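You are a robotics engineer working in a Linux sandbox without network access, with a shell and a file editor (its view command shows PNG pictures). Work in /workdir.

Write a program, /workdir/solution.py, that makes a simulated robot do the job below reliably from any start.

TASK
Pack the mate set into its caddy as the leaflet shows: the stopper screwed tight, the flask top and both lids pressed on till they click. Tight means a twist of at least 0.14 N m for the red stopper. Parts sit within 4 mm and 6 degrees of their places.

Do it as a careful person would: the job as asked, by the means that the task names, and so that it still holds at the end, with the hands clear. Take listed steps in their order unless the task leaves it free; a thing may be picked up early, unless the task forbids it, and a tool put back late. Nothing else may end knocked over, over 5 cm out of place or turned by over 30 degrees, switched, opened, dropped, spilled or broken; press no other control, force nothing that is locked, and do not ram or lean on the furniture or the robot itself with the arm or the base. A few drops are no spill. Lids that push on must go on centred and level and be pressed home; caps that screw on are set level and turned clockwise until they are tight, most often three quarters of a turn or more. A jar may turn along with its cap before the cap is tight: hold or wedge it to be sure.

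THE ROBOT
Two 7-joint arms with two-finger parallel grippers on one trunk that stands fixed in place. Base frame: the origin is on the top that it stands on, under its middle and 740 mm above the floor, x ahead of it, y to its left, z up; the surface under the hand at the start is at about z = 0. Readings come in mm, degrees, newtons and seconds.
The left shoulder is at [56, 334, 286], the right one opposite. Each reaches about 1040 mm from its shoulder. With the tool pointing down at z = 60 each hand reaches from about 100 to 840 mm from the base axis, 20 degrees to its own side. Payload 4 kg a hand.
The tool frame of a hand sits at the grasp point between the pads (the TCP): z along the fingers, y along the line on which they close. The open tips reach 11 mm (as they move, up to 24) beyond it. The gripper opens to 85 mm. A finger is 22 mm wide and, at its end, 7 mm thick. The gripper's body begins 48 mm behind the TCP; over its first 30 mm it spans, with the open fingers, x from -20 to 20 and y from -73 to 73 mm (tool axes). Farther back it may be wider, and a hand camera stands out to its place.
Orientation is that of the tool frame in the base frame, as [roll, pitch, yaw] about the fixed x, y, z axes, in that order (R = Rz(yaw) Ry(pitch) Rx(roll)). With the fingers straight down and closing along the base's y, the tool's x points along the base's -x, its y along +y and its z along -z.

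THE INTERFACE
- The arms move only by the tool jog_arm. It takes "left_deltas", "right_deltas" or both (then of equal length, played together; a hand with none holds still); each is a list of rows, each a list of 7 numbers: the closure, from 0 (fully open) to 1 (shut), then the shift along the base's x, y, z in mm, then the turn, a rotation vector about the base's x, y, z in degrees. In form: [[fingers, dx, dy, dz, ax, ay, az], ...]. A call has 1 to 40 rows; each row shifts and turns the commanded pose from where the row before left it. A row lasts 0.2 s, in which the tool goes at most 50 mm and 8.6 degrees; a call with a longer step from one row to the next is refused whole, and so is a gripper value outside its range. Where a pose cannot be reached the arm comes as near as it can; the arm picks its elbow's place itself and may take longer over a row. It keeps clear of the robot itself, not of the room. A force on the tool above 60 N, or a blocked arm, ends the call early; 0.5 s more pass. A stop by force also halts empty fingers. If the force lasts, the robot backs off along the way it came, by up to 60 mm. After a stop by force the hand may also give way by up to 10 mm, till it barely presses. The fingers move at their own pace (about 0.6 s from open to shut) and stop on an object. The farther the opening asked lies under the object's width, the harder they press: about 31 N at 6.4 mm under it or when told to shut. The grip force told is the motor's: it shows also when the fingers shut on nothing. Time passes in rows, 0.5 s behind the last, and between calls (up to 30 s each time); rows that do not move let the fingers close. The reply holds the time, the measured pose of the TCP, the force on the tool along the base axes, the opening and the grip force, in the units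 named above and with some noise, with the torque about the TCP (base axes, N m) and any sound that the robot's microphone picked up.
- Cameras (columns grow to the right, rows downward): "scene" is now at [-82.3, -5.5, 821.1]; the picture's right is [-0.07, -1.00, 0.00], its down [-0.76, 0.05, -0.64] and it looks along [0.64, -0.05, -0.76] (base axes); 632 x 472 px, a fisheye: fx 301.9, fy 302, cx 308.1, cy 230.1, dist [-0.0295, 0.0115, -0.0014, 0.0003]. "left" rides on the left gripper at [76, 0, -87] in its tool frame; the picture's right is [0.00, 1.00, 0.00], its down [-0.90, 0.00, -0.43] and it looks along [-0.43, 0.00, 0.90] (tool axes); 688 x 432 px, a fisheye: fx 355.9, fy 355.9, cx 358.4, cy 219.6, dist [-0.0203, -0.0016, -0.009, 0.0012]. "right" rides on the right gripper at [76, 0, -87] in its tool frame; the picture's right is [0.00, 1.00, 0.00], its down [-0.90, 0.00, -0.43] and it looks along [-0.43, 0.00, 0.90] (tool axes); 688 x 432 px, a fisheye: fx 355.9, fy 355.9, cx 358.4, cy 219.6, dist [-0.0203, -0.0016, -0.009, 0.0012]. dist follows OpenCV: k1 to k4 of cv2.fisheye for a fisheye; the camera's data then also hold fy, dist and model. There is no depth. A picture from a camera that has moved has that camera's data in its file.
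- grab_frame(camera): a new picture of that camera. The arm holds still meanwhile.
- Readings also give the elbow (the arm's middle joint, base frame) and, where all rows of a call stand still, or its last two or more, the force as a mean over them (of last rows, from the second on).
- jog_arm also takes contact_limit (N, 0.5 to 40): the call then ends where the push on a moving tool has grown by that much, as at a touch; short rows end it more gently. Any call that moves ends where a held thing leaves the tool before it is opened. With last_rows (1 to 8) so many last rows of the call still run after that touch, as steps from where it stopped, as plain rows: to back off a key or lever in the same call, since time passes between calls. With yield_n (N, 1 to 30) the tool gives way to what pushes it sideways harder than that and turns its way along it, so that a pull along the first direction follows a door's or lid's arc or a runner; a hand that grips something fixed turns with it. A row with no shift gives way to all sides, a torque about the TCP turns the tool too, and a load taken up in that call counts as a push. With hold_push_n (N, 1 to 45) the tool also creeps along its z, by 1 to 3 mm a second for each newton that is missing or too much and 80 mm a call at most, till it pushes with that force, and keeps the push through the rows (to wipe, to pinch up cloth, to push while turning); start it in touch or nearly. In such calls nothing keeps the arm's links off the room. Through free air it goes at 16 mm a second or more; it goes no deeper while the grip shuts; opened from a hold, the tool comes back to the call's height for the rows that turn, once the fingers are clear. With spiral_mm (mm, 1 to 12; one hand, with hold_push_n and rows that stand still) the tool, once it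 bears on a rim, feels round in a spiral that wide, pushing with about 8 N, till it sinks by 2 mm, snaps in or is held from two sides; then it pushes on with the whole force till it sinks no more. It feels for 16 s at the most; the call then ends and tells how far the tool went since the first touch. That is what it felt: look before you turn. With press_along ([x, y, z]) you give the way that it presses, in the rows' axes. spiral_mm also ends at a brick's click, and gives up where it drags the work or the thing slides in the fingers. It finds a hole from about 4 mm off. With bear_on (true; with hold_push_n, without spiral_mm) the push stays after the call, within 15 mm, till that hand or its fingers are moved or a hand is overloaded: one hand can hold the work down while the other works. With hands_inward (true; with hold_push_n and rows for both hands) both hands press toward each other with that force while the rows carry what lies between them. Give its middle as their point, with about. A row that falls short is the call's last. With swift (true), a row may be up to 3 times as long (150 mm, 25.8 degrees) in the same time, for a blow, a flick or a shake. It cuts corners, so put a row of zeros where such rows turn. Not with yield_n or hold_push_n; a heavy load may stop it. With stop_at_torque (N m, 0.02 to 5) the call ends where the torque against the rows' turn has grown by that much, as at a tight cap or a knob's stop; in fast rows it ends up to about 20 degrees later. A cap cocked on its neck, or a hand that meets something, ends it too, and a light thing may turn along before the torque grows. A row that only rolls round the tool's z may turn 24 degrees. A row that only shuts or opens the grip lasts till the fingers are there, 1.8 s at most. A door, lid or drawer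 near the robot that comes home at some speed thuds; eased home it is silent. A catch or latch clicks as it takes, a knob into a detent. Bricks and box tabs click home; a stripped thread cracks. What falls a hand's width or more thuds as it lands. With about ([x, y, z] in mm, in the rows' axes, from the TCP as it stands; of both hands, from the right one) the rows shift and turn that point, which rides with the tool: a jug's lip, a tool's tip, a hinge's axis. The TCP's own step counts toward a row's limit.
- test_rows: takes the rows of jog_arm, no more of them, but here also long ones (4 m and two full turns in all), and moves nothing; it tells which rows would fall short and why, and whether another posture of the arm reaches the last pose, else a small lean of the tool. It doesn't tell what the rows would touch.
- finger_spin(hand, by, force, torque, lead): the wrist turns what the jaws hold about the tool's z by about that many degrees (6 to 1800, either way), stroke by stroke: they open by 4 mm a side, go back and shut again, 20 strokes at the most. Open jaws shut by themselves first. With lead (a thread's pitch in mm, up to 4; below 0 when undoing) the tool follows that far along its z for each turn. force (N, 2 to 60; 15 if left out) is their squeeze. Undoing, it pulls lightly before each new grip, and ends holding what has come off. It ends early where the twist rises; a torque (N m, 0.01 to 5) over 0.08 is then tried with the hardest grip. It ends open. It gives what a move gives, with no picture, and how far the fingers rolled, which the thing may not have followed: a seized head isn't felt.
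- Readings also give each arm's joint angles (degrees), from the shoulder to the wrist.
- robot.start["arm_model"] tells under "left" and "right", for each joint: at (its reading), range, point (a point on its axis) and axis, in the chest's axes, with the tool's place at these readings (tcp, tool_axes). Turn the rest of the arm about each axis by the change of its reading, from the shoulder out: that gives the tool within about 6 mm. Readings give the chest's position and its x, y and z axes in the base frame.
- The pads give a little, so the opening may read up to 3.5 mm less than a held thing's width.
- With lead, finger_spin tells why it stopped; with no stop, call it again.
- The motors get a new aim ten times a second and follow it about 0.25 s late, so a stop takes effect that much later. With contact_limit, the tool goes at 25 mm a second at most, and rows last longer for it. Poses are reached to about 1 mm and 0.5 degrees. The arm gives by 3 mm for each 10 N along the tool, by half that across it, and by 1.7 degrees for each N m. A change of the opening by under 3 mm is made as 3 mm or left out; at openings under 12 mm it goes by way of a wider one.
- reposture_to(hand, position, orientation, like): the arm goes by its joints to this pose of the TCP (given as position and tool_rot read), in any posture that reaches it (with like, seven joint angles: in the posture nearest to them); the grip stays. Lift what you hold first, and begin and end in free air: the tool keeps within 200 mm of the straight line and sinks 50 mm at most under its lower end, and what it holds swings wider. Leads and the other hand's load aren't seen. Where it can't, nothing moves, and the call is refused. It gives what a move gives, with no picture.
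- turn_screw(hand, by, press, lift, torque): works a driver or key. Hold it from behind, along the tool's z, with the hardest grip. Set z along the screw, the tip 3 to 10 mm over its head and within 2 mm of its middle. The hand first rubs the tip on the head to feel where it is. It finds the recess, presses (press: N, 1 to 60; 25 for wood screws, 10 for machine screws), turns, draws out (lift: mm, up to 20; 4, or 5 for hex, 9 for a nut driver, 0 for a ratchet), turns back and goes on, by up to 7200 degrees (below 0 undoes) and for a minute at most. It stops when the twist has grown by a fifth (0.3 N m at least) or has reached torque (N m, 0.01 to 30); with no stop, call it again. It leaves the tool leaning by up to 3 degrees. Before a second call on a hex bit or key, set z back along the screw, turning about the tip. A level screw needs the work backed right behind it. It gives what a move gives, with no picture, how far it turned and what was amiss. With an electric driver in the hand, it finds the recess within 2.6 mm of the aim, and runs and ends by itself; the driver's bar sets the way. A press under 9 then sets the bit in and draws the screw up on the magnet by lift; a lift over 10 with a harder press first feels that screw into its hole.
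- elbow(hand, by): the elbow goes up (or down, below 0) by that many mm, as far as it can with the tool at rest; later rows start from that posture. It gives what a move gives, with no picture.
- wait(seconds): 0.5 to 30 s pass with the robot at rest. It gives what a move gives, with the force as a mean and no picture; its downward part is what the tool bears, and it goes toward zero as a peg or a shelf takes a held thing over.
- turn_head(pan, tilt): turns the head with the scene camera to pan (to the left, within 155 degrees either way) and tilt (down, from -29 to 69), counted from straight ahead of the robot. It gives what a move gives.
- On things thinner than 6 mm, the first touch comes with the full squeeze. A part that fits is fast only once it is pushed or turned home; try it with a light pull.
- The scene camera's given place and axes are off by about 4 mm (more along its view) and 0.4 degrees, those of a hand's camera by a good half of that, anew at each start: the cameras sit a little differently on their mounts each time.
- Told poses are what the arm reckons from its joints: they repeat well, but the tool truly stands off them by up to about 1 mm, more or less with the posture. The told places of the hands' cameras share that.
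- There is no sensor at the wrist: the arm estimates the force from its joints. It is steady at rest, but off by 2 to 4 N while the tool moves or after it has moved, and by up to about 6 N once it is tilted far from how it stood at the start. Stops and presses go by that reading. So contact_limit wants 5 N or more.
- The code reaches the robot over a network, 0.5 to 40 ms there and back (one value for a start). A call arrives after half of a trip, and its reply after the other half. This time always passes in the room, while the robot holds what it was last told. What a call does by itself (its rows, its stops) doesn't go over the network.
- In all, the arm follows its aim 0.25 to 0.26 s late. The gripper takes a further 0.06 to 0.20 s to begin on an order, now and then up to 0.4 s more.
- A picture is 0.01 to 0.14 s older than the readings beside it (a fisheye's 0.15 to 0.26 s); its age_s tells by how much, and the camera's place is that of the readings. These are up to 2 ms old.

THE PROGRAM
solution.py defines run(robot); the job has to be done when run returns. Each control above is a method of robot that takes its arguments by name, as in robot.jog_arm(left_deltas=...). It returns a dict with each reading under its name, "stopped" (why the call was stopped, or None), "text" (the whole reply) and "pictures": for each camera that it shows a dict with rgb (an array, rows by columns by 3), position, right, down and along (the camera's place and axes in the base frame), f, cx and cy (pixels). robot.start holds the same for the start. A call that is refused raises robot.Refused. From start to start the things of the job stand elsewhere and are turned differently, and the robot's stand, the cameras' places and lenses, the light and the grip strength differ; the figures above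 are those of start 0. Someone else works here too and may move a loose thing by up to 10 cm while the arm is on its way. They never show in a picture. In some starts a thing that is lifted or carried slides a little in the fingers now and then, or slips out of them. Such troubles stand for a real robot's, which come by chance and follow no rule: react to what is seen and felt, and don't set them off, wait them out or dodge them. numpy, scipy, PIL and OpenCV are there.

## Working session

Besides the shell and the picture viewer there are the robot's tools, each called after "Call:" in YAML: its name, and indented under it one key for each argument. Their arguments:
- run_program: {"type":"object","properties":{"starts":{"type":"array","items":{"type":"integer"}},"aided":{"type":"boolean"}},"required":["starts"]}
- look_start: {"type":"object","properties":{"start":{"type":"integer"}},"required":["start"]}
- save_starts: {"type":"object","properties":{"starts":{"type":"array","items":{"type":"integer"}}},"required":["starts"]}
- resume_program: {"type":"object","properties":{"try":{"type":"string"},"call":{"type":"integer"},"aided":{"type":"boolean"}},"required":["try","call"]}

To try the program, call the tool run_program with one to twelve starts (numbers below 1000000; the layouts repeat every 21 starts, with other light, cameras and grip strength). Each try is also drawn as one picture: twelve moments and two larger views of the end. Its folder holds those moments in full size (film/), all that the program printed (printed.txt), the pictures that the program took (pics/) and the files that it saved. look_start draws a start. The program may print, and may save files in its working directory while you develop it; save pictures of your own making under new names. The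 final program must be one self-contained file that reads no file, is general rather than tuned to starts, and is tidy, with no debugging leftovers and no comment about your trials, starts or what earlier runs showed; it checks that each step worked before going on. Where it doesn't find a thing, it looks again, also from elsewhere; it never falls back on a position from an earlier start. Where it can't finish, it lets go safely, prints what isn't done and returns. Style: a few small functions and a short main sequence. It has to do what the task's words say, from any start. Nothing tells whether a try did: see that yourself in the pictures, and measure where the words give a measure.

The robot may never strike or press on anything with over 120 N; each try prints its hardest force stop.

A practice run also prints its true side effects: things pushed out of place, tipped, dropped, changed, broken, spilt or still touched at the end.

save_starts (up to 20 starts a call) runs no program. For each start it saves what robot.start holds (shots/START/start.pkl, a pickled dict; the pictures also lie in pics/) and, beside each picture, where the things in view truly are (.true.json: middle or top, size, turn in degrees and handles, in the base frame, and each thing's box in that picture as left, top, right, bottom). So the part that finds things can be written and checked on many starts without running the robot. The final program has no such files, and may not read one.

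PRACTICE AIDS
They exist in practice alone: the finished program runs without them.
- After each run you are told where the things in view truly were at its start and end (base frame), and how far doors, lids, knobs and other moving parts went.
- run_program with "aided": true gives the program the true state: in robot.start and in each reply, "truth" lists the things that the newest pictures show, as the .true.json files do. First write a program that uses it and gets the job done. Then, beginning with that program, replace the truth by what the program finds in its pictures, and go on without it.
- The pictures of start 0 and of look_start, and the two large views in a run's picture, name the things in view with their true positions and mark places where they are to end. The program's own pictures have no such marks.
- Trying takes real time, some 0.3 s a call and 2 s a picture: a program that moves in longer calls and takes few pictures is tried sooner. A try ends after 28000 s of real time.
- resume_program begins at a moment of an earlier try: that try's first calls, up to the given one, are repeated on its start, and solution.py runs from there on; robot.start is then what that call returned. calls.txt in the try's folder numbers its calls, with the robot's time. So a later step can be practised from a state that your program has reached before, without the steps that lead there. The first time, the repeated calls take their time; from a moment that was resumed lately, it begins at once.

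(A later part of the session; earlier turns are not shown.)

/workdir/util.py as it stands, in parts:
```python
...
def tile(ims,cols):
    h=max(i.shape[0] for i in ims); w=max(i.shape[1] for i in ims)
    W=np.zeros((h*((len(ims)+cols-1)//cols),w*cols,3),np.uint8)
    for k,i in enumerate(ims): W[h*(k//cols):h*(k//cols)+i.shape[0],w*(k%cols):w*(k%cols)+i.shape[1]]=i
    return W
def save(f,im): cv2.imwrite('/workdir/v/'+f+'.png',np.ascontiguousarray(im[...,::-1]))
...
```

Call:
run_program:
  starts: [0,3,4,6,7,8,9,11,12,13,14,15]
  aided: true

```text
start 0: the program ran to its end; ended at 72 s after 46 calls; force stops 0; side effects: none; picture: runs/018_start0/film.png
truly, at the start (base frame, mm): mate caddy middle [537.0, 64.0, 23.0], turned -70.0 degrees; blue flask middle [185.0, -81.0, 91.0], turned -81.0 degrees; green yerba tin middle [733.0, 330.0, 58.0], turned 45.0 degrees; white sugar tin middle [824.0, 487.0, 22.0], turned -47.0 degrees; small gourd middle [350.0, -20.0, 47.0], turned -38.0 degrees; metal straw middle [654.0, 378.0, 92.0], turned 45.0 degrees; straw brush middle [696.0, 417.0, 83.0], turned 45.0 degrees; red stopper middle [394.0, -231.0, 18.0], turned 47.0 degrees; flask top middle [414.0, -82.0, 35.0], turned -56.0 degrees; green tin lid middle [863.0, 337.0, 22.0], turned 170.0 degrees; white tin lid middle [663.0, 174.0, 14.0], turned 131.0 degrees; flask board middle [316.0, -90.0, 4.0], turned 42.0 degrees; mate set leaflet middle [342.0, 342.0, 133.0], turned 54.0 degrees
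truly, at the end (base frame, mm): mate caddy middle [537.0, 64.0, 23.0], turned -70.0 degrees; blue flask middle [185.0, -81.0, 91.0], turned -81.0 degrees; green yerba tin middle [733.0, 330.0, 58.0], turned 45.0 degrees; small gourd middle [350.0, -20.0, 47.0], turned -38.0 degrees; red stopper middle [394.0, -231.0, 18.0], turned 47.0 degrees; flask top middle [414.0, -82.0, 35.0], turned -56.0 degrees; green tin lid middle [863.0, 337.0, 22.0], turned 170.0 degrees; white tin lid middle [663.0, 174.0, 14.0], turned 131.0 degrees; mate set leaflet middle [342.0, 342.0, 133.0], turned 54.0 degrees; flask board middle [316.0, -90.0, 4.0], turned 42.0 degrees
left 10.7 [-40.5 -15.5   1.7 122.7  -6.   48.1  15. ] 1.027954098920223 0
right 14.2 [ 28.9  -1.6  -5.2 111.7 -13.9  91.3 148.3] 0.5122918439079962 0
right 28.4 [ 34.2  -4.5  -3.3 114.4  19.4  51.2 -47.4] 0.5698322590934203 0
right 33.1 [ 17.7  31.6   0.8  66.8   8.1  57.6 -20.2] 0.6001875433795832 0
right 36.5 [-16.6  22.3   0.5  81.6   1.3  50.6  -3.7] 0.3567536191991609 0
right 40.9 [-41.5 -15.8   1.5 123.   -7.2  47.8  16.8] 0.8219704005637216 0
left 48.1 [-17.1  22.4  -0.4  81.8   2.   50.4  -4.3] 0.574264530294456 0
left 51.4 [ 16.6  31.4  -1.3  67.2   9.5  57.3 -20.9] 0.3543113651875138 0
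left 56.8 [ 38.7  -4.8   1.1 114.7  19.8  51.1 -47.5] 0.6096643711586567 0
left 70.9 [ 36.6  -1.3   2.7 111.6 -14.   91.5 148.4] 0.5236200397753613 0
real 164.63295817375183

start 3: the program ran to its end; ended at 86 s after 49 calls; force stops 0; side effects: none; picture: runs/018_start3/film.png
truly, at the start (base frame, mm): mate caddy middle [594.0, -208.0, 23.0], turned -103.0 degrees; blue flask middle [617.0, -435.0, 91.0], turned 120.0 degrees; green yerba tin middle [425.0, -68.0, 50.0], turned -6.0 degrees; white sugar tin middle [516.0, 283.0, 22.0], turned -6.0 degrees; small gourd middle [393.0, -416.0, 44.0], turned -101.0 degrees; metal straw middle [445.0, 80.0, 92.0], turned 90.0 degrees; straw brush middle [448.0, 137.0, 83.0], turned 90.0 degrees; red stopper middle [568.0, -538.0, 23.0], turned 94.0 degrees; flask top middle [663.0, -576.0, 31.0], turned 134.0 degrees; green tin lid middle [632.0, 222.0, 19.0], turned 100.0 degrees; white tin lid middle [509.0, 41.0, 22.0], turned 179.0 degrees; flask board middle [530.0, -490.0, 4.0], turned 90.0 degrees; mate set leaflet middle [248.0, -215.0, 133.0], turned 89.0 degrees; tin board middle [530.0, 110.0, 19.0], turned 90.0 degrees; sky-blue t-shirt middle [384.0, -773.0, 32.0], its own corners (two of the hem, then the upper outer ends) [[380.0, -694.0, 1.0], [388.0, -766.0, 1.0], [286.0, -822.0, 1.0], [461.0, -718.0, 1.0]], the middle of its top edge [362.0, -857.0, 5.0], 20% lying open
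truly, at the end (base frame, mm): mate caddy middle [594.0, -208.0, 23.0], turned -103.0 degrees; blue flask middle [617.0, -435.0, 91.0], turned 120.0 degrees; green yerba tin middle [425.0, -68.0, 50.0], turned -6.0 degrees; white sugar tin middle [516.0, 283.0, 22.0], turned -6.0 degrees; small gourd middle [393.0, -416.0, 44.0], turned -101.0 degrees; metal straw middle [445.0, 80.0, 92.0], turned 90.0 degrees; straw brush middle [448.0, 137.0, 83.0], turned 90.0 degrees; red stopper middle [568.0, -538.0, 23.0], turned 94.0 degrees; flask top middle [663.0, -576.0, 31.0], turned 134.0 degrees; green tin lid middle [632.0, 222.0, 19.0], turned 100.0 degrees; white tin lid middle [509.0, 41.0, 22.0], turned 179.0 degrees; flask board middle [530.0, -490.0, 4.0], turned 90.0 degrees; sky-blue t-shirt middle [384.0, -773.0, 32.0], its own corners (two of the hem, then the upper outer ends) [[380.0, -694.0, 1.0], [388.0, -766.0, 1.0], [286.0, -822.0, 1.0], [461.0, -718.0, 1.0]], the middle of its top edge [362.0, -857.0, 5.0], 20% lying open; mate set leaflet middle [248.0, -215.0, 133.0], turned 89.0 degrees
left 9.0 [-40.5 -15.6   2.3 122.9  -6.9  48.   16.5] 1.4894348123771037 0
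right 28.8 [ 33.2  -1.4  -0.9 111.6 -14.   91.4 148.4] 0.9221046049409325 0
right 43.0 [ 33.3  -4.6  -3.8 114.3  18.9  51.2 -46.7] 0.5234996320211249 0
right 47.6 [ 17.4  31.6   0.3  66.7   8.1  57.7 -20.3] 0.5972600068874415 0
right 51.0 [-16.   22.3   1.6  81.9   0.5  50.3  -2.7] 0.3537260344897686 0
right 55.5 [-41.4 -15.6   1.5 122.8  -7.   48.   16.4] 0.8191463884790112 0
left 62.4 [-17.2  22.5  -0.5  81.5   2.1  50.6  -4.3] 0.5833123069451108 0
left 65.7 [ 16.9  31.5  -1.2  67.   10.1  57.4 -21.8] 0.35414011592107836 0
left 70.4 [ 38.5  -5.    0.9 114.8  19.7  51.1 -47.5] 0.6106040541817876 0
left 84.6 [ 37.8  -1.5   3.6 111.8 -13.9  91.2 148.3] 0.5243620874818322 0
real 191.3875343799591

start 4: the program ran to its end; ended at 74 s after 48 calls; force stops 0; side effects: none; picture: runs/018_start4/film.png
truly, at the start (base frame, mm): mate caddy middle [436.0, -15.0, 23.0], turned 30.0 degrees; blue flask middle [357.0, -374.0, 91.0], turned -131.0 degrees; green yerba tin middle [401.0, 239.0, 58.0], turned 8.0 degrees; white sugar tin middle [402.0, 356.0, 51.0], turned -145.0 degrees; small gourd middle [339.0, -223.0, 47.0], turned 79.0 degrees; metal straw middle [341.0, 306.0, 92.0], turned 80.0 degrees; straw brush middle [353.0, 362.0, 83.0], turned 80.0 degrees; red stopper middle [543.0, -280.0, 23.0], turned 18.0 degrees; flask top middle [473.0, -378.0, 35.0], turned 90.0 degrees; green tin lid middle [562.0, 402.0, 19.0], turned 46.0 degrees; white tin lid middle [498.0, 198.0, 20.0], turned -54.0 degrees; tin board middle [430.0, 321.0, 19.0], turned 80.0 degrees; flask board middle [427.0, -287.0, 4.0], turned 84.0 degrees
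truly, at the end (base frame, mm): mate caddy middle [436.0, -15.0, 23.0], turned 30.0 degrees; blue flask middle [357.0, -374.0, 91.0], turned -131.0 degrees; green yerba tin middle [401.0, 239.0, 58.0], turned 8.0 degrees; white sugar tin middle [402.0, 356.0, 51.0], turned -145.0 degrees; small gourd middle [339.0, -223.0, 47.0], turned 79.0 degrees; metal straw middle [341.0, 306.0, 92.0], turned 80.0 degrees; straw brush middle [353.0, 362.0, 83.0], turned 80.0 degrees; red stopper middle [543.0, -280.0, 23.0], turned 18.0 degrees; flask top middle [473.0, -378.0, 35.0], turned 90.0 degrees; white tin lid middle [498.0, 198.0, 20.0], turned -54.0 degrees; mate set leaflet middle [164.0, 48.0, 133.0], turned 91.0 degrees; sky-blue t-shirt middle [284.0, -573.0, 32.0], its own corners (two of the hem, then the upper outer ends) [[280.0, -494.0, 1.0], [288.0, -566.0, 1.0], [186.0, -622.0, 1.0], [361.0, -518.0, 1.0]], the middle of its top edge [262.0, -657.0, 5.0], 20% lying open; flask board middle [427.0, -287.0, 4.0], turned 84.0 degrees; tin board middle [430.0, 321.0, 19.0], turned 80.0 degrees
left 12.9 [-42.6 -15.5   0.5 122.8  -7.4  48.   16.8] 1.5426103273149467 0
right 16.8 [-16.7  -0.6 -49.6 110.5 -13.8  91.7 149.2] 1.0640937710686473 0
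right 31.1 [-19.6  -5.9 -50.9 113.2  11.5  49.4 -38. ] 0.9911423827079371 0
right 35.8 [ 16.9  31.6  -0.8  66.8   9.   57.6 -20.6] 0.9110066516283575 0
right 39.3 [-16.5  22.3   0.8  81.6   0.9  50.6  -3.1] 0.35560039072291316 0
right 43.8 [-41.5 -15.5   1.4 122.8  -7.   48.1  16.4] 0.8185712970475151 0
left 50.7 [-17.   22.6  -0.1  81.3   1.7  50.9  -3.9] 0.5879020448428931 0
left 54.2 [ 17.4  31.5  -0.3  67.1   9.2  57.3 -20.9] 0.35114952258242194 0
left 58.9 [ 32.6  -4.9  -4.6 114.8  19.1  50.7 -46.9] 0.6042787793749845 0
left 73.2 [ 35.4  -1.7   1.1 111.7 -13.8  91.3 148.1] 0.5251521438023885 0
real 171.35829043388367

start 6: the program ran to its end; ended at 69 s after 44 calls; force stops 0; side effects: none; picture: runs/018_start6/film.png
truly, at the start (base frame, mm): mate caddy middle [615.0, -215.0, 23.0], turned -110.0 degrees; blue flask middle [685.0, -704.0, 29.0], turned 17.0 degrees; green yerba tin middle [456.0, -48.0, 50.0], turned 48.0 degrees; white sugar tin middle [523.0, 194.0, 51.0], turned 44.0 degrees; small gourd middle [390.0, -494.0, 43.0], turned -37.0 degrees; metal straw middle [464.0, 90.0, 92.0], turned 88.0 degrees; straw brush middle [469.0, 147.0, 83.0], turned 88.0 degrees; red stopper middle [490.0, -451.0, 23.0], turned 146.0 degrees; flask top middle [664.0, -434.0, 32.0], turned -92.0 degrees; green tin lid middle [646.0, 226.0, 20.0], turned -2.0 degrees; white tin lid middle [599.0, 96.0, 22.0], turned 43.0 degrees; mate set leaflet middle [257.0, -215.0, 133.0], turned 93.0 degrees; tin board middle [550.0, 117.0, 19.0], turned 88.0 degrees; flask board middle [530.0, -490.0, 4.0], turned 90.0 degrees
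truly, at the end (base frame, mm): mate caddy middle [615.0, -215.0, 23.0], turned -110.0 degrees; blue flask middle [685.0, -704.0, 29.0], turned 17.0 degrees; green yerba tin middle [456.0, -48.0, 50.0], turned 48.0 degrees; white sugar tin middle [523.0, 194.0, 51.0], turned 44.0 degrees; small gourd middle [390.0, -494.0, 43.0], turned -37.0 degrees; metal straw middle [464.0, 90.0, 92.0], turned 88.0 degrees; straw brush middle [469.0, 147.0, 83.0], turned 88.0 degrees; red stopper middle [490.0, -451.0, 23.0], turned 146.0 degrees; flask top middle [664.0, -434.0, 32.0], turned -92.0 degrees; green tin lid middle [646.0, 226.0, 20.0], turned -2.0 degrees; white tin lid middle [599.0, 96.0, 22.0], turned 43.0 degrees; flask board middle [530.0, -490.0, 4.0], turned 90.0 degrees; sky-blue t-shirt middle [384.0, -773.0, 32.0], its own corners (two of the hem, then the upper outer ends) [[380.0, -694.0, 1.0], [388.0, -766.0, 1.0], [286.0, -822.0, 1.0], [461.0, -718.0, 1.0]], the middle of its top edge [362.0, -857.0, 5.0], 20% lying open; mate set leaflet middle [257.0, -215.0, 133.0], turned 93.0 degrees
left 7.7 [-42.9 -15.5   0.5 122.7  -7.6  48.2  17.3] 1.4614042047579405 0
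right 11.4 [ 84.3  -3.9  47.9 112.8 -12.1  90.7 145. ] 1.0689181851543803 0
right 25.4 [ 36.1  -4.7  -1.6 114.7  19.9  51.  -47.7] 0.9422089226157544 0
right 29.9 [ 16.8  31.6  -0.9  66.8   9.1  57.6 -20.8] 0.606322862180108 0
right 33.3 [-16.9  22.4   0.3  81.6   1.   50.6  -3.2] 0.35728003587413376 0
right 37.6 [-41.4 -15.6   1.2 122.9  -6.7  47.9  16.2] 0.8209197823245534 0
left 44.8 [-17.   22.3   0.   81.8   1.8  50.4  -4. ] 0.5870769525923586 0
left 48.2 [ 16.8  31.5  -1.1  66.9   9.5  57.6 -21. ] 0.35348522574999414 0
left 53.6 [ 32.   -4.4  -5.2 114.2  19.2  51.3 -47. ] 0.6135026514852925 0
left 67.9 [ 35.9  -1.2   1.7 111.6 -13.9  91.4 148.2] 0.5276121897933383 0
real 157.73663067817688

start 7: the program ran to its end; ended at 72 s after 45 calls; force stops 0; side effects: none; picture: runs/018_start7/film.png
truly, at the start (base frame, mm): mate caddy middle [509.0, -72.0, 23.0], turned -115.0 degrees; blue flask middle [655.0, -376.0, 91.0], turned 69.0 degrees; green yerba tin middle [415.0, 104.0, 50.0], turned -47.0 degrees; white sugar tin middle [215.0, 185.0, 51.0], turned -62.0 degrees; small gourd middle [530.0, -333.0, 43.0], turned 172.0 degrees; metal straw middle [176.0, 94.0, 92.0], turned 128.0 degrees; straw brush middle [143.0, 141.0, 83.0], turned 127.0 degrees; red stopper middle [591.0, -253.0, 23.0], turned 91.0 degrees; flask top middle [755.0, -277.0, 35.0], turned 30.0 degrees; green tin lid middle [105.0, 196.0, 22.0], turned -64.0 degrees; white tin lid middle [320.0, 205.0, 22.0], turned -4.0 degrees; mate set leaflet middle [226.0, -210.0, 133.0], turned 140.0 degrees; tin board middle [225.0, 170.0, 19.0], turned 128.0 degrees; flask board middle [650.0, -255.0, 4.0], turned 135.0 degrees
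truly, at the end (base frame, mm): mate caddy middle [509.0, -72.0, 23.0], turned -115.0 degrees; blue flask middle [655.0, -376.0, 91.0], turned 69.0 degrees; green yerba tin middle [415.0, 104.0, 50.0], turned -47.0 degrees; white sugar tin middle [215.0, 185.0, 51.0], turned -62.0 degrees; small gourd middle [530.0, -333.0, 43.0], turned 172.0 degrees; metal straw middle [176.0, 94.0, 92.0], turned 128.0 degrees; straw brush middle [143.0, 141.0, 83.0], turned 127.0 degrees; red stopper middle [591.0, -253.0, 23.0], turned 91.0 degrees; flask top middle [755.0, -277.0, 35.0], turned 30.0 degrees; green tin lid middle [105.0, 196.0, 22.0], turned -64.0 degrees; white tin lid middle [320.0, 205.0, 22.0], turned -4.0 degrees; tin board middle [225.0, 170.0, 19.0], turned 128.0 degrees; mate set leaflet middle [226.0, -210.0, 133.0], turned 140.0 degrees
left 9.0 [-41.3 -15.6   1.4 122.8  -6.8  48.   16. ] 1.2888441506182606 0
right 12.8 [ 85.6  -4.3  49.2 113.  -12.1  90.5 144.9] 1.172075608069441 0
right 26.8 [ 37.9  -4.8   0.2 114.7  20.   51.3 -47.8] 0.9502547198264054 0
right 31.5 [ 17.7  31.6   0.5  66.7   8.6  57.7 -20.5] 0.6097497133925863 0
right 34.9 [-15.5  22.4   2.3  81.6   0.1  50.7  -2.6] 0.35970210365325095 0
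right 39.3 [-41.7 -15.6   1.5 122.8  -7.3  48.   17. ] 0.8275280203621546 0
left 47.1 [-16.8  22.3   0.3  81.7   1.4  50.6  -3.5] 0.5820784909772516 0
left 51.1 [ 16.9  31.6  -0.8  66.7   9.5  57.9 -21. ] 0.3552371032483711 0
left 56.4 [ 32.2  -4.7  -5.2 114.6  19.3  50.8 -47.1] 0.6126782733327488 0
left 70.5 [ 36.3  -1.3   2.2 111.6 -13.9  91.4 148.3] 0.5294975639486283 0
real 151.24550700187683

start 8: the program ran to its end; ended at 75 s after 46 calls; force stops 0; side effects: none; picture: runs/018_start8/film.png
truly, at the start (base frame, mm): mate caddy middle [552.0, 258.0, 23.0], turned 178.0 degrees; blue flask middle [455.0, -23.0, 91.0], turned -108.0 degrees; green yerba tin middle [455.0, 531.0, 58.0], turned -108.0 degrees; white sugar tin middle [491.0, 775.0, 22.0], turned 3.0 degrees; small gourd middle [456.0, 73.0, 47.0], turned 3.0 degrees; metal straw middle [429.0, 582.0, 92.0], turned 90.0 degrees; straw brush middle [431.0, 639.0, 83.0], turned 90.0 degrees; red stopper middle [555.0, 86.0, 23.0], turned 0.0 degrees; flask top middle [541.0, -90.0, 35.0], turned -23.0 degrees; green tin lid middle [661.0, 723.0, 14.0], turned -168.0 degrees; white tin lid middle [602.0, 530.0, 22.0], turned -117.0 degrees; sky-blue t-shirt middle [384.0, -273.0, 32.0], its own corners (two of the hem, then the upper outer ends) [[380.0, -194.0, 1.0], [388.0, -266.0, 1.0], [286.0, -322.0, 1.0], [461.0, -218.0, 1.0]], the middle of its top edge [362.0, -357.0, 5.0], 20% lying open; mate set leaflet middle [246.0, 383.0, 133.0], turned 87.0 degrees; tin board middle [514.0, 612.0, 19.0], turned 90.0 degrees; flask board middle [547.0, 9.0, 4.0], turned 87.0 degrees
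truly, at the end (base frame, mm): mate caddy middle [552.0, 258.0, 23.0], turned 178.0 degrees; blue flask middle [455.0, -23.0, 91.0], turned -108.0 degrees; green yerba tin middle [455.0, 531.0, 58.0], turned -108.0 degrees; white sugar tin middle [491.0, 775.0, 22.0], turned 3.0 degrees; small gourd middle [456.0, 73.0, 47.0], turned 3.0 degrees; metal straw middle [429.0, 582.0, 92.0], turned 90.0 degrees; straw brush middle [431.0, 639.0, 83.0], turned 90.0 degrees; red stopper middle [555.0, 86.0, 23.0], turned 0.0 degrees; flask top middle [541.0, -90.0, 35.0], turned -23.0 degrees; green tin lid middle [661.0, 723.0, 14.0], turned -168.0 degrees; white tin lid middle [602.0, 530.0, 22.0], turned -117.0 degrees; mate set leaflet middle [246.0, 383.0, 133.0], turned 87.0 degrees; sky-blue t-shirt middle [384.0, -273.0, 32.0], its own corners (two of the hem, then the upper outer ends) [[380.0, -194.0, 1.0], [388.0, -266.0, 1.0], [286.0, -322.0, 1.0], [461.0, -218.0, 1.0]], the middle of its top edge [362.0, -357.0, 5.0], 20% lying open
left 12.1 [-40.8 -15.6   2.  122.8  -6.8  48.   16.2] 1.1644489044980322 0
right 16.0 [-18.6  -0.7 -51.2 110.6 -13.9  91.6 150. ] 1.1536987701985737 0
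right 30.3 [-19.7  -6.2 -50.8 113.5  11.2  49.1 -37.8] 0.9854741589349401 0
right 35.1 [ 17.2  31.5  -0.2  66.9   8.8  57.4 -20.7] 0.9152976296282196 0
right 38.4 [-16.4  22.4   0.8  81.7   1.3  50.4  -3.7] 0.35174481738407093 0
right 43.0 [-41.5 -15.6   1.4 122.8  -6.9  48.   16.7] 0.8220344012925469 0
left 50.6 [-17.   22.3   0.1  81.8   1.6  50.4  -3.7] 0.5828347952083665 0
left 53.9 [ 17.1  31.4  -0.8  67.    9.5  57.5 -20.9] 0.3551968508430299 0
left 59.4 [ 32.   -4.6  -5.1 114.4  18.9  51.  -46.9] 0.6096081327792714 0
left 73.6 [ 34.9  -1.4   0.9 111.6 -13.9  91.5 148.3] 0.5263409258649409 0
real 163.96822428703308

start 9: the program ran to its end; ended at 71 s after 46 calls; force stops 0; side effects: none; picture: runs/018_start9/film.png
truly, at the start (base frame, mm): mate caddy middle [543.0, 200.0, 23.0], turned -152.0 degrees; blue flask middle [932.0, 230.0, 91.0], turned 142.0 degrees; green yerba tin middle [334.0, 140.0, 58.0], turned -115.0 degrees; white sugar tin middle [188.0, 279.0, 51.0], turned 94.0 degrees; small gourd middle [772.0, 203.0, 47.0], turned 89.0 degrees; metal straw middle [270.0, 95.0, 92.0], turned -180.0 degrees; straw brush middle [213.0, 98.0, 83.0], turned 180.0 degrees; red stopper middle [846.0, 265.0, 23.0], turned -60.0 degrees; flask top middle [752.0, 300.0, 31.0], turned -173.0 degrees; green tin lid middle [136.0, 102.0, 21.0], turned 74.0 degrees; white tin lid middle [309.0, 220.0, 22.0], turned 14.0 degrees; mate set leaflet middle [484.0, -104.0, 133.0], turned -168.0 degrees; tin board middle [240.0, 180.0, 19.0], turned -180.0 degrees
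truly, at the end (base frame, mm): mate caddy middle [543.0, 200.0, 23.0], turned -152.0 degrees; blue flask middle [932.0, 230.0, 91.0], turned 142.0 degrees; green yerba tin middle [334.0, 140.0, 58.0], turned -115.0 degrees; white sugar tin middle [188.0, 279.0, 51.0], turned 94.0 degrees; small gourd middle [772.0, 203.0, 47.0], turned 89.0 degrees; metal straw middle [270.0, 95.0, 92.0], turned -180.0 degrees; straw brush middle [213.0, 98.0, 83.0], turned 180.0 degrees; red stopper middle [846.0, 265.0, 23.0], turned -60.0 degrees; flask top middle [752.0, 300.0, 31.0], turned -173.0 degrees; green tin lid middle [136.0, 102.0, 21.0], turned 74.0 degrees; white tin lid middle [309.0, 220.0, 22.0], turned 14.0 degrees; tin board middle [240.0, 180.0, 19.0], turned -180.0 degrees
left 11.0 [ -6.8 -18.6  25.  123.3   9.   48.3  -2.1] 1.9545339340494952 0
right 14.2 [ 32.9  -1.7  -1.1 111.8 -13.9  91.2 148.4] 0.4235103092025267 0
right 28.4 [ 35.5  -4.7  -1.7 114.6  19.3  51.  -47.2] 0.5267934293547917 0
right 33.0 [ 16.8  31.8  -1.   66.5   9.3  57.9 -21. ] 0.6015174477580364 0
right 36.2 [-16.6  22.3   0.5  82.    1.5  50.2  -3.8] 0.3586713868156151 0
right 40.7 [-41.5 -15.6   1.1 123.   -6.7  47.9  16. ] 0.814786488923164 0
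left 47.5 [-15.8  22.3   1.4  82.    1.2  50.1  -3.8] 0.6191361505316756 0
left 50.9 [ 17.5  31.6   0.   66.7   8.9  57.8 -20.7] 0.36076857401445017 0
left 55.5 [ 32.9  -4.8  -4.4 114.6  19.2  50.9 -47.1] 0.6075407430067878 0
left 69.7 [ 35.8  -1.6   1.6 111.7 -13.9  91.3 148.3] 0.5215618880944772 0
real 160.64936113357544

start 11: the program ran to its end; ended at 73 s after 45 calls; force stops 0; side effects: none; picture: runs/018_start11/film.png
truly, at the start (base frame, mm): mate caddy middle [548.0, 147.0, 23.0], turned -72.0 degrees; blue flask middle [204.0, -40.0, 91.0], turned 46.0 degrees; green yerba tin middle [677.0, 315.0, 58.0], turned -113.0 degrees; white sugar tin middle [799.0, 521.0, 22.0], turned 132.0 degrees; small gourd middle [317.0, 23.0, 47.0], turned -72.0 degrees; metal straw middle [654.0, 378.0, 92.0], turned 45.0 degrees; straw brush middle [696.0, 417.0, 83.0], turned 45.0 degrees; red stopper middle [425.0, -22.0, 17.0], turned -16.0 degrees; flask top middle [472.0, -117.0, 31.0], turned 102.0 degrees; green tin lid middle [793.0, 394.0, 22.0], turned -42.0 degrees; white tin lid middle [786.0, 246.0, 22.0], turned -150.0 degrees; mate set leaflet middle [336.0, 327.0, 133.0], turned 44.0 degrees; flask board middle [311.0, -85.0, 4.0], turned 45.0 degrees; tin board middle [735.0, 339.0, 19.0], turned 45.0 degrees
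truly, at the end (base frame, mm): mate caddy middle [548.0, 147.0, 23.0], turned -72.0 degrees; blue flask middle [204.0, -40.0, 91.0], turned 46.0 degrees; green yerba tin middle [677.0, 315.0, 58.0], turned -113.0 degrees; small gourd middle [317.0, 23.0, 47.0], turned -72.0 degrees; red stopper middle [425.0, -22.0, 17.0], turned -16.0 degrees; flask top middle [472.0, -117.0, 31.0], turned 102.0 degrees; white tin lid middle [786.0, 246.0, 22.0], turned -150.0 degrees; mate set leaflet middle [336.0, 327.0, 133.0], turned 44.0 degrees; flask board middle [311.0, -85.0, 4.0], turned 45.0 degrees
left 11.0 [-41.5 -15.6   1.2 122.8  -6.9  48.   15.9] 1.6637968901101339 0
right 14.1 [ 27.2  -1.5  -6.6 111.6 -14.1  91.4 148.6] 0.3882218433415339 0
right 28.3 [ 36.   -4.7  -1.2 114.8  19.3  50.9 -47.2] 0.5851850633674799 0
right 33.0 [ 17.   31.7  -0.6  66.6   9.1  57.8 -20.6] 0.6029884043920187 0
right 36.5 [-16.5  22.3   0.8  81.8   0.8  50.5  -3. ] 0.35864128383480776 0
right 40.9 [-41.6 -15.5   1.4 122.7  -7.3  48.2  16.8] 0.8182552519870977 0
left 48.2 [-17.   22.3   0.   81.9   1.4  50.3  -3.6] 0.5825562902007693 0
left 52.2 [ 16.9  31.4  -1.   67.3   9.6  57.1 -21.1] 0.35567799297827896 0
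left 57.1 [ 39.5  -4.9   1.8 114.8  19.9  51.2 -47.7] 0.6083422816215581 0
left 72.0 [ 35.9  -1.4   1.9 111.8 -14.   91.3 148.4] 0.5339791701995474 0
real 160.8079059123993

start 12: the program ran to its end; ended at 70 s after 46 calls; force stops 0; side effects: none; picture: runs/018_start12/film.png
truly, at the start (base frame, mm): mate caddy middle [503.0, 98.0, 23.0], turned -71.0 degrees; blue flask middle [624.0, -242.0, 91.0], turned -50.0 degrees; green yerba tin middle [275.0, 197.0, 58.0], turned -50.0 degrees; white sugar tin middle [296.0, 339.0, 51.0], turned -60.0 degrees; small gourd middle [531.0, -212.0, 47.0], turned 130.0 degrees; metal straw middle [187.0, 159.0, 92.0], turned 135.0 degrees; straw brush middle [149.0, 201.0, 83.0], turned 135.0 degrees; red stopper middle [631.0, -21.0, 18.0], turned -148.0 degrees; flask top middle [727.0, -87.0, 35.0], turned 84.0 degrees; green tin lid middle [369.0, 260.0, 20.0], turned -75.0 degrees; white tin lid middle [211.0, 82.0, 19.0], turned 61.0 degrees; mate set leaflet middle [262.0, -194.0, 133.0], turned 131.0 degrees; tin board middle [226.0, 240.0, 19.0], turned 135.0 degrees; flask board middle [671.0, -185.0, 4.0], turned 138.0 degrees
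truly, at the end (base frame, mm): mate caddy middle [503.0, 98.0, 23.0], turned -71.0 degrees; blue flask middle [624.0, -242.0, 91.0], turned -50.0 degrees; green yerba tin middle [275.0, 197.0, 58.0], turned -50.0 degrees; white sugar tin middle [296.0, 339.0, 51.0], turned -60.0 degrees; small gourd middle [531.0, -212.0, 47.0], turned 130.0 degrees; metal straw middle [187.0, 159.0, 92.0], turned 135.0 degrees; straw brush middle [149.0, 201.0, 83.0], turned 135.0 degrees; red stopper middle [631.0, -21.0, 18.0], turned -148.0 degrees; flask top middle [727.0, -87.0, 35.0], turned 84.0 degrees; green tin lid middle [369.0, 260.0, 20.0], turned -75.0 degrees; white tin lid middle [211.0, 82.0, 19.0], turned 61.0 degrees; tin board middle [226.0, 240.0, 19.0], turned 135.0 degrees; mate set leaflet middle [262.0, -194.0, 133.0], turned 131.0 degrees
left 9.2 [ -7.5 -18.3  24.7 123.2   8.4  48.4  -1.5] 2.0630476464421794 0
right 12.4 [  4.8  -1.1 -28.5 111.2 -14.2  91.4 149.2] 0.7246649231415456 0
right 26.6 [  8.6  -4.6 -26.5 114.   16.4  50.1 -43.7] 0.7833356797878445 0
right 31.5 [ 17.   31.5  -0.4  67.    8.8  57.3 -20.5] 0.6654563061836347 0
right 34.9 [-16.3  22.4   1.2  81.7   0.6  50.5  -3. ] 0.35169288375687935 0
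right 39.3 [-41.6 -15.7   1.2 122.9  -6.9  48.   16.3] 0.8209458063008351 0
left 46.2 [-16.5  22.3   0.5  82.    1.6  50.2  -3.8] 0.6106415360209609 0
left 49.8 [ 17.3  31.7  -0.3  66.6   9.1  57.9 -21. ] 0.35689349650342905 0
left 54.5 [ 32.6  -4.9  -4.6 114.7  19.1  50.7 -46.6] 0.611804963588534 0
left 68.9 [ 37.2  -1.3   3.3 111.7 -14.   91.6 148.3] 0.5247507010377958 0
real 160.0181176662445

start 13: the program ran to its end; ended at 72 s after 45 calls; force stops 0; side effects: none; picture: runs/018_start13/film.png
truly, at the start (base frame, mm): mate caddy middle [563.0, 74.0, 23.0], turned -46.0 degrees; blue flask middle [253.0, -96.0, 91.0], turned -178.0 degrees; green yerba tin middle [597.0, 341.0, 58.0], turned 136.0 degrees; white sugar tin middle [757.0, 322.0, 51.0], turned -109.0 degrees; small gourd middle [293.0, 62.0, 47.0], turned 21.0 degrees; metal straw middle [654.0, 379.0, 92.0], turned 45.0 degrees; straw brush middle [696.0, 417.0, 83.0], turned 45.0 degrees; red stopper middle [351.0, -59.0, 23.0], turned -63.0 degrees; flask top middle [411.0, -148.0, 35.0], turned -122.0 degrees; green tin lid middle [855.0, 355.0, 22.0], turned 6.0 degrees; white tin lid middle [747.0, 205.0, 22.0], turned 14.0 degrees; flask board middle [311.0, -85.0, 4.0], turned 45.0 degrees; mate set leaflet middle [413.0, 416.0, 133.0], turned 51.0 degrees
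truly, at the end (base frame, mm): mate caddy middle [563.0, 74.0, 23.0], turned -46.0 degrees; blue flask middle [253.0, -96.0, 91.0], turned -178.0 degrees; green yerba tin middle [597.0, 341.0, 58.0], turned 136.0 degrees; white sugar tin middle [757.0, 322.0, 51.0], turned -109.0 degrees; small gourd middle [293.0, 62.0, 47.0], turned 21.0 degrees; red stopper middle [351.0, -59.0, 23.0], turned -63.0 degrees; flask top middle [411.0, -148.0, 35.0], turned -122.0 degrees; white tin lid middle [747.0, 205.0, 22.0], turned 14.0 degrees; mate set leaflet middle [413.0, 416.0, 133.0], turned 51.0 degrees; flask board middle [311.0, -85.0, 4.0], turned 45.0 degrees
left 10.1 [-41.4 -15.6   1.3 122.9  -7.   47.8  16.3] 1.0700028580572174 0
right 13.6 [ 33.8  -1.7  -0.3 111.7 -14.   91.3 148.4] 0.3961053167464497 0
right 27.9 [ 33.9  -4.8  -3.5 114.8  19.5  50.7 -47.5] 0.5186865359940702 0
right 32.8 [ 17.7  31.6   0.8  66.7   8.   57.6 -20.2] 0.6058830859285884 0
right 36.1 [-16.8  22.3   0.4  82.    1.   50.1  -3.4] 0.3579902109157861 0
right 41.3 [-41.4 -15.5   1.3 122.7  -7.   48.2  16.4] 0.8130692484104083 0
left 48.1 [-16.4  22.4   0.5  81.9   1.7  50.2  -4.2] 0.5866629712829343 0
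left 51.6 [ 17.1  31.3  -0.9  67.5   9.8  57.  -21.3] 0.3566952919722607 0
left 56.5 [ 38.3  -4.8   0.7 114.7  19.8  51.2 -47.6] 0.603797471357335 0
left 70.8 [ 38.1  -1.5   3.8 111.8 -13.8  91.5 148. ] 0.5209280295649245 0
real 157.99391198158264

start 14: the program ran to its end; ended at 75 s after 47 calls; force stops 0; side effects: none; picture: runs/018_start14/film.png
truly, at the start (base frame, mm): mate caddy middle [534.0, 291.0, 23.0], turned 180.0 degrees; blue flask middle [399.0, -94.0, 91.0], turned 0.0 degrees; green yerba tin middle [436.0, 432.0, 50.0], turned -56.0 degrees; white sugar tin middle [428.0, 698.0, 51.0], turned -176.0 degrees; small gourd middle [447.0, 90.0, 47.0], turned 29.0 degrees; metal straw middle [445.0, 580.0, 92.0], turned 90.0 degrees; straw brush middle [448.0, 637.0, 83.0], turned 90.0 degrees; red stopper middle [601.0, -50.0, 23.0], turned -153.0 degrees; flask top middle [497.0, -65.0, 35.0], turned 27.0 degrees; green tin lid middle [626.0, 718.0, 20.0], turned 148.0 degrees; white tin lid middle [583.0, 515.0, 22.0], turned 33.0 degrees; flask board middle [495.0, 8.0, 4.0], turned 95.0 degrees; tin board middle [530.0, 610.0, 19.0], turned 90.0 degrees; mate set leaflet middle [253.0, 354.0, 133.0], turned 90.0 degrees; sky-blue t-shirt middle [384.0, -273.0, 32.0], its own corners (two of the hem, then the upper outer ends) [[380.0, -194.0, 1.0], [388.0, -266.0, 1.0], [286.0, -322.0, 1.0], [461.0, -218.0, 1.0]], the middle of its top edge [362.0, -357.0, 5.0], 20% lying open
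truly, at the end (base frame, mm): mate caddy middle [534.0, 291.0, 23.0], turned 180.0 degrees; blue flask middle [399.0, -94.0, 91.0], turned 0.0 degrees; green yerba tin middle [436.0, 432.0, 50.0], turned -56.0 degrees; white sugar tin middle [428.0, 698.0, 51.0], turned -176.0 degrees; small gourd middle [447.0, 90.0, 47.0], turned 29.0 degrees; metal straw middle [445.0, 580.0, 92.0], turned 90.0 degrees; straw brush middle [448.0, 637.0, 83.0], turned 90.0 degrees; red stopper middle [601.0, -50.0, 23.0], turned -153.0 degrees; flask top middle [497.0, -65.0, 35.0], turned 27.0 degrees; green tin lid middle [626.0, 718.0, 20.0], turned 148.0 degrees; white tin lid middle [583.0, 515.0, 22.0], turned 33.0 degrees; mate set leaflet middle [253.0, 354.0, 133.0], turned 90.0 degrees; sky-blue t-shirt middle [384.0, -273.0, 32.0], its own corners (two of the hem, then the upper outer ends) [[380.0, -194.0, 1.0], [388.0, -266.0, 1.0], [286.0, -322.0, 1.0], [461.0, -218.0, 1.0]], the middle of its top edge [362.0, -357.0, 5.0], 20% lying open
left 11.9 [-41.9 -15.6   1.  122.9  -7.2  47.8  16.3] 1.1380944530576045 0
right 17.3 [ 34.7  -1.6   0.7 111.8 -14.1  91.3 148.5] 0.6591033403013885 0
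right 31.4 [ 35.1  -4.7  -2.1 114.5  19.1  51.1 -47. ] 0.5152388904446199 0
right 36.1 [ 17.4  31.6  -0.2  66.8   9.3  57.6 -21. ] 0.6001841401152485 0
right 39.4 [-16.6  22.3   0.8  81.9   0.7  50.2  -2.7] 0.35770233003812263 0
right 43.7 [-41.3 -15.5   1.7 122.6  -7.   48.3  16.8] 0.8203409626290287 0
left 51.2 [-17.5  22.4  -0.6  81.7   1.7  50.6  -3.8] 0.5855787962915714 0
left 54.6 [ 17.3  31.5  -0.5  66.9   9.5  57.7 -21.3] 0.3564464614774538 0
left 59.9 [ 32.5  -4.5  -4.8 114.3  19.3  51.3 -47.2] 0.6076650988424496 0
left 74.3 [ 35.   -1.5   0.8 111.7 -13.8  91.3 148.2] 0.5222703963844498 0
real 160.63513612747192

start 15: the program ran to its end; ended at 72 s after 48 calls; force stops 0; side effects: none; picture: runs/018_start15/film.png
truly, at the start (base frame, mm): mate caddy middle [444.0, -36.0, 23.0], turned -157.0 degrees; blue flask middle [212.0, -320.0, 29.0], turned 86.0 degrees; green yerba tin middle [434.0, 296.0, 58.0], turned 128.0 degrees; white sugar tin middle [602.0, 274.0, 22.0], turned -91.0 degrees; small gourd middle [396.0, -346.0, 47.0], turned -111.0 degrees; metal straw middle [331.0, 297.0, 92.0], turned 92.0 degrees; straw brush middle [332.0, 354.0, 83.0], turned 92.0 degrees; red stopper middle [281.0, -214.0, 17.0], turned 105.0 degrees; flask top middle [557.0, -386.0, 31.0], turned 130.0 degrees; green tin lid middle [557.0, 415.0, 18.0], turned 103.0 degrees; white tin lid middle [515.0, 274.0, 22.0], turned -4.0 degrees; tin board middle [415.0, 330.0, 19.0], turned 92.0 degrees; flask board middle [426.0, -297.0, 4.0], turned 88.0 degrees; mate set leaflet middle [163.0, -12.0, 133.0], turned 90.0 degrees
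truly, at the end (base frame, mm): mate caddy middle [444.0, -36.0, 23.0], turned -157.0 degrees; blue flask middle [212.0, -320.0, 29.0], turned 86.0 degrees; green yerba tin middle [434.0, 296.0, 58.0], turned 128.0 degrees; white sugar tin middle [602.0, 274.0, 22.0], turned -91.0 degrees; small gourd middle [396.0, -346.0, 47.0], turned -111.0 degrees; metal straw middle [331.0, 297.0, 92.0], turned 92.0 degrees; red stopper middle [281.0, -214.0, 17.0], turned 105.0 degrees; flask top middle [557.0, -386.0, 31.0], turned 130.0 degrees; white tin lid middle [515.0, 274.0, 22.0], turned -4.0 degrees; sky-blue t-shirt middle [284.0, -573.0, 32.0], its own corners (two of the hem, then the upper outer ends) [[280.0, -494.0, 1.0], [288.0, -566.0, 1.0], [186.0, -622.0, 1.0], [361.0, -518.0, 1.0]], the middle of its top edge [262.0, -657.0, 5.0], 20% lying open; mate set leaflet middle [163.0, -12.0, 133.0], turned 90.0 degrees; flask board middle [426.0, -297.0, 4.0], turned 88.0 degrees; tin board middle [415.0, 330.0, 19.0], turned 92.0 degrees
left 12.0 [-42.9 -15.4   0.4 122.7  -7.7  48.2  17.1] 1.4761011695179074 0
right 15.1 [  4.   -0.9 -29.5 110.9 -14.   91.7 149. ] 0.7188662475542448 0
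right 29.2 [  8.9  -4.5 -26.  113.8  16.   50.2 -43.2] 0.7953654267452629 0
right 33.9 [ 17.3  31.5   0.   66.9   8.5  57.4 -20.4] 0.6583800532326208 0
right 37.3 [-16.1  22.3   1.3  82.    1.   50.1  -3.1] 0.3501213415413607 0
right 41.9 [-41.4 -15.7   1.  122.9  -6.6  47.9  15.9] 0.8216575182763728 0
left 48.8 [-16.5  22.3   0.4  81.9   1.6  50.2  -4.1] 0.5883694177286073 0
left 52.3 [ 17.   31.7  -1.   66.6   9.5  57.9 -20.9] 0.3561954936839698 0
left 57.0 [ 31.9  -4.7  -5.1 114.5  18.8  50.9 -46.5] 0.6144797751012718 0
left 71.2 [ 36.5  -1.5   2.5 111.6 -14.   91.5 148.4] 0.5284938287537553 0
real 168.64452481269836
```

```bash
cd /workdir; for d in runs/018*; do if [ -f $d/survey.pkl ]; then cp $d/survey.pkl data/survey_${d##*start}.pkl; tail -1 $d/printed.txt; fi; done; cat runs/017_start2/calls.txt | head -30 | tr '\n' ';'
```

```text
real 164.63295817375183
real 160.8079059123993
real 160.0181176662445
real 157.99391198158264
real 160.63513612747192
real 168.64452481269836
real 191.3875343799591
real 171.35829043388367
real 157.73663067817688
real 151.24550700187683
real 163.96822428703308
real 160.64936113357544
1 1.4 s jog_arm;2 2.5 s jog_arm;3 3.5 s reposture_to;4 7.2 s reposture_to;5 10.7 s reposture_to;6 14.3 s reposture_to;7 15.2 s reposture_to;8 16.3 s wait;9 16.3 s grab_frame;10 18.5 s reposture_to;11 19.6 s wait;12 19.6 s grab_frame;13 20.6 s reposture_to;14 26.3 s reposture_to;15 31.9 s reposture_to;16 32.9 s reposture_to;17 33.9 s wait;18 33.9 s grab_frame;19 35.8 s reposture_to;20 37.5 s reposture_to;21 38.6 s wait;22 38.6 s grab_frame;23 41.1 s reposture_to;24 42.1 s wait;25 42.2 s grab_frame;26 44.0 s reposture_to;27 45.6 s reposture_to;28 46.7 s wait;29 46.7 s grab_frame;30 47.9 s turn_head;
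```

```bash
cd /workdir
cat >> util.py <<'EOF'
def load(n):
    S=pickle.load(open(f'/workdir/data/survey_{n}.pkl','rb'))
    for s in S: s['pic']['rgb']=cv2.imdecode(s['pic']['rgb'],1)
    return S
EOF
python3 -c "
from util import *
S=load(10); save('a',tile([cv2.resize(s['pic']['rgb'],None,fx=.75,fy=.75,interpolation=cv2.INTER_AREA) for s in S],3))
ims=[]
for n in range(16):
    S=load(n); ims.append(cv2.resize(S[9]['pic']['rgb'],None,fx=.6,fy=.6,interpolation=cv2.INTER_AREA))
save('b',tile(ims,4))
"
```

```text
(no output)
```

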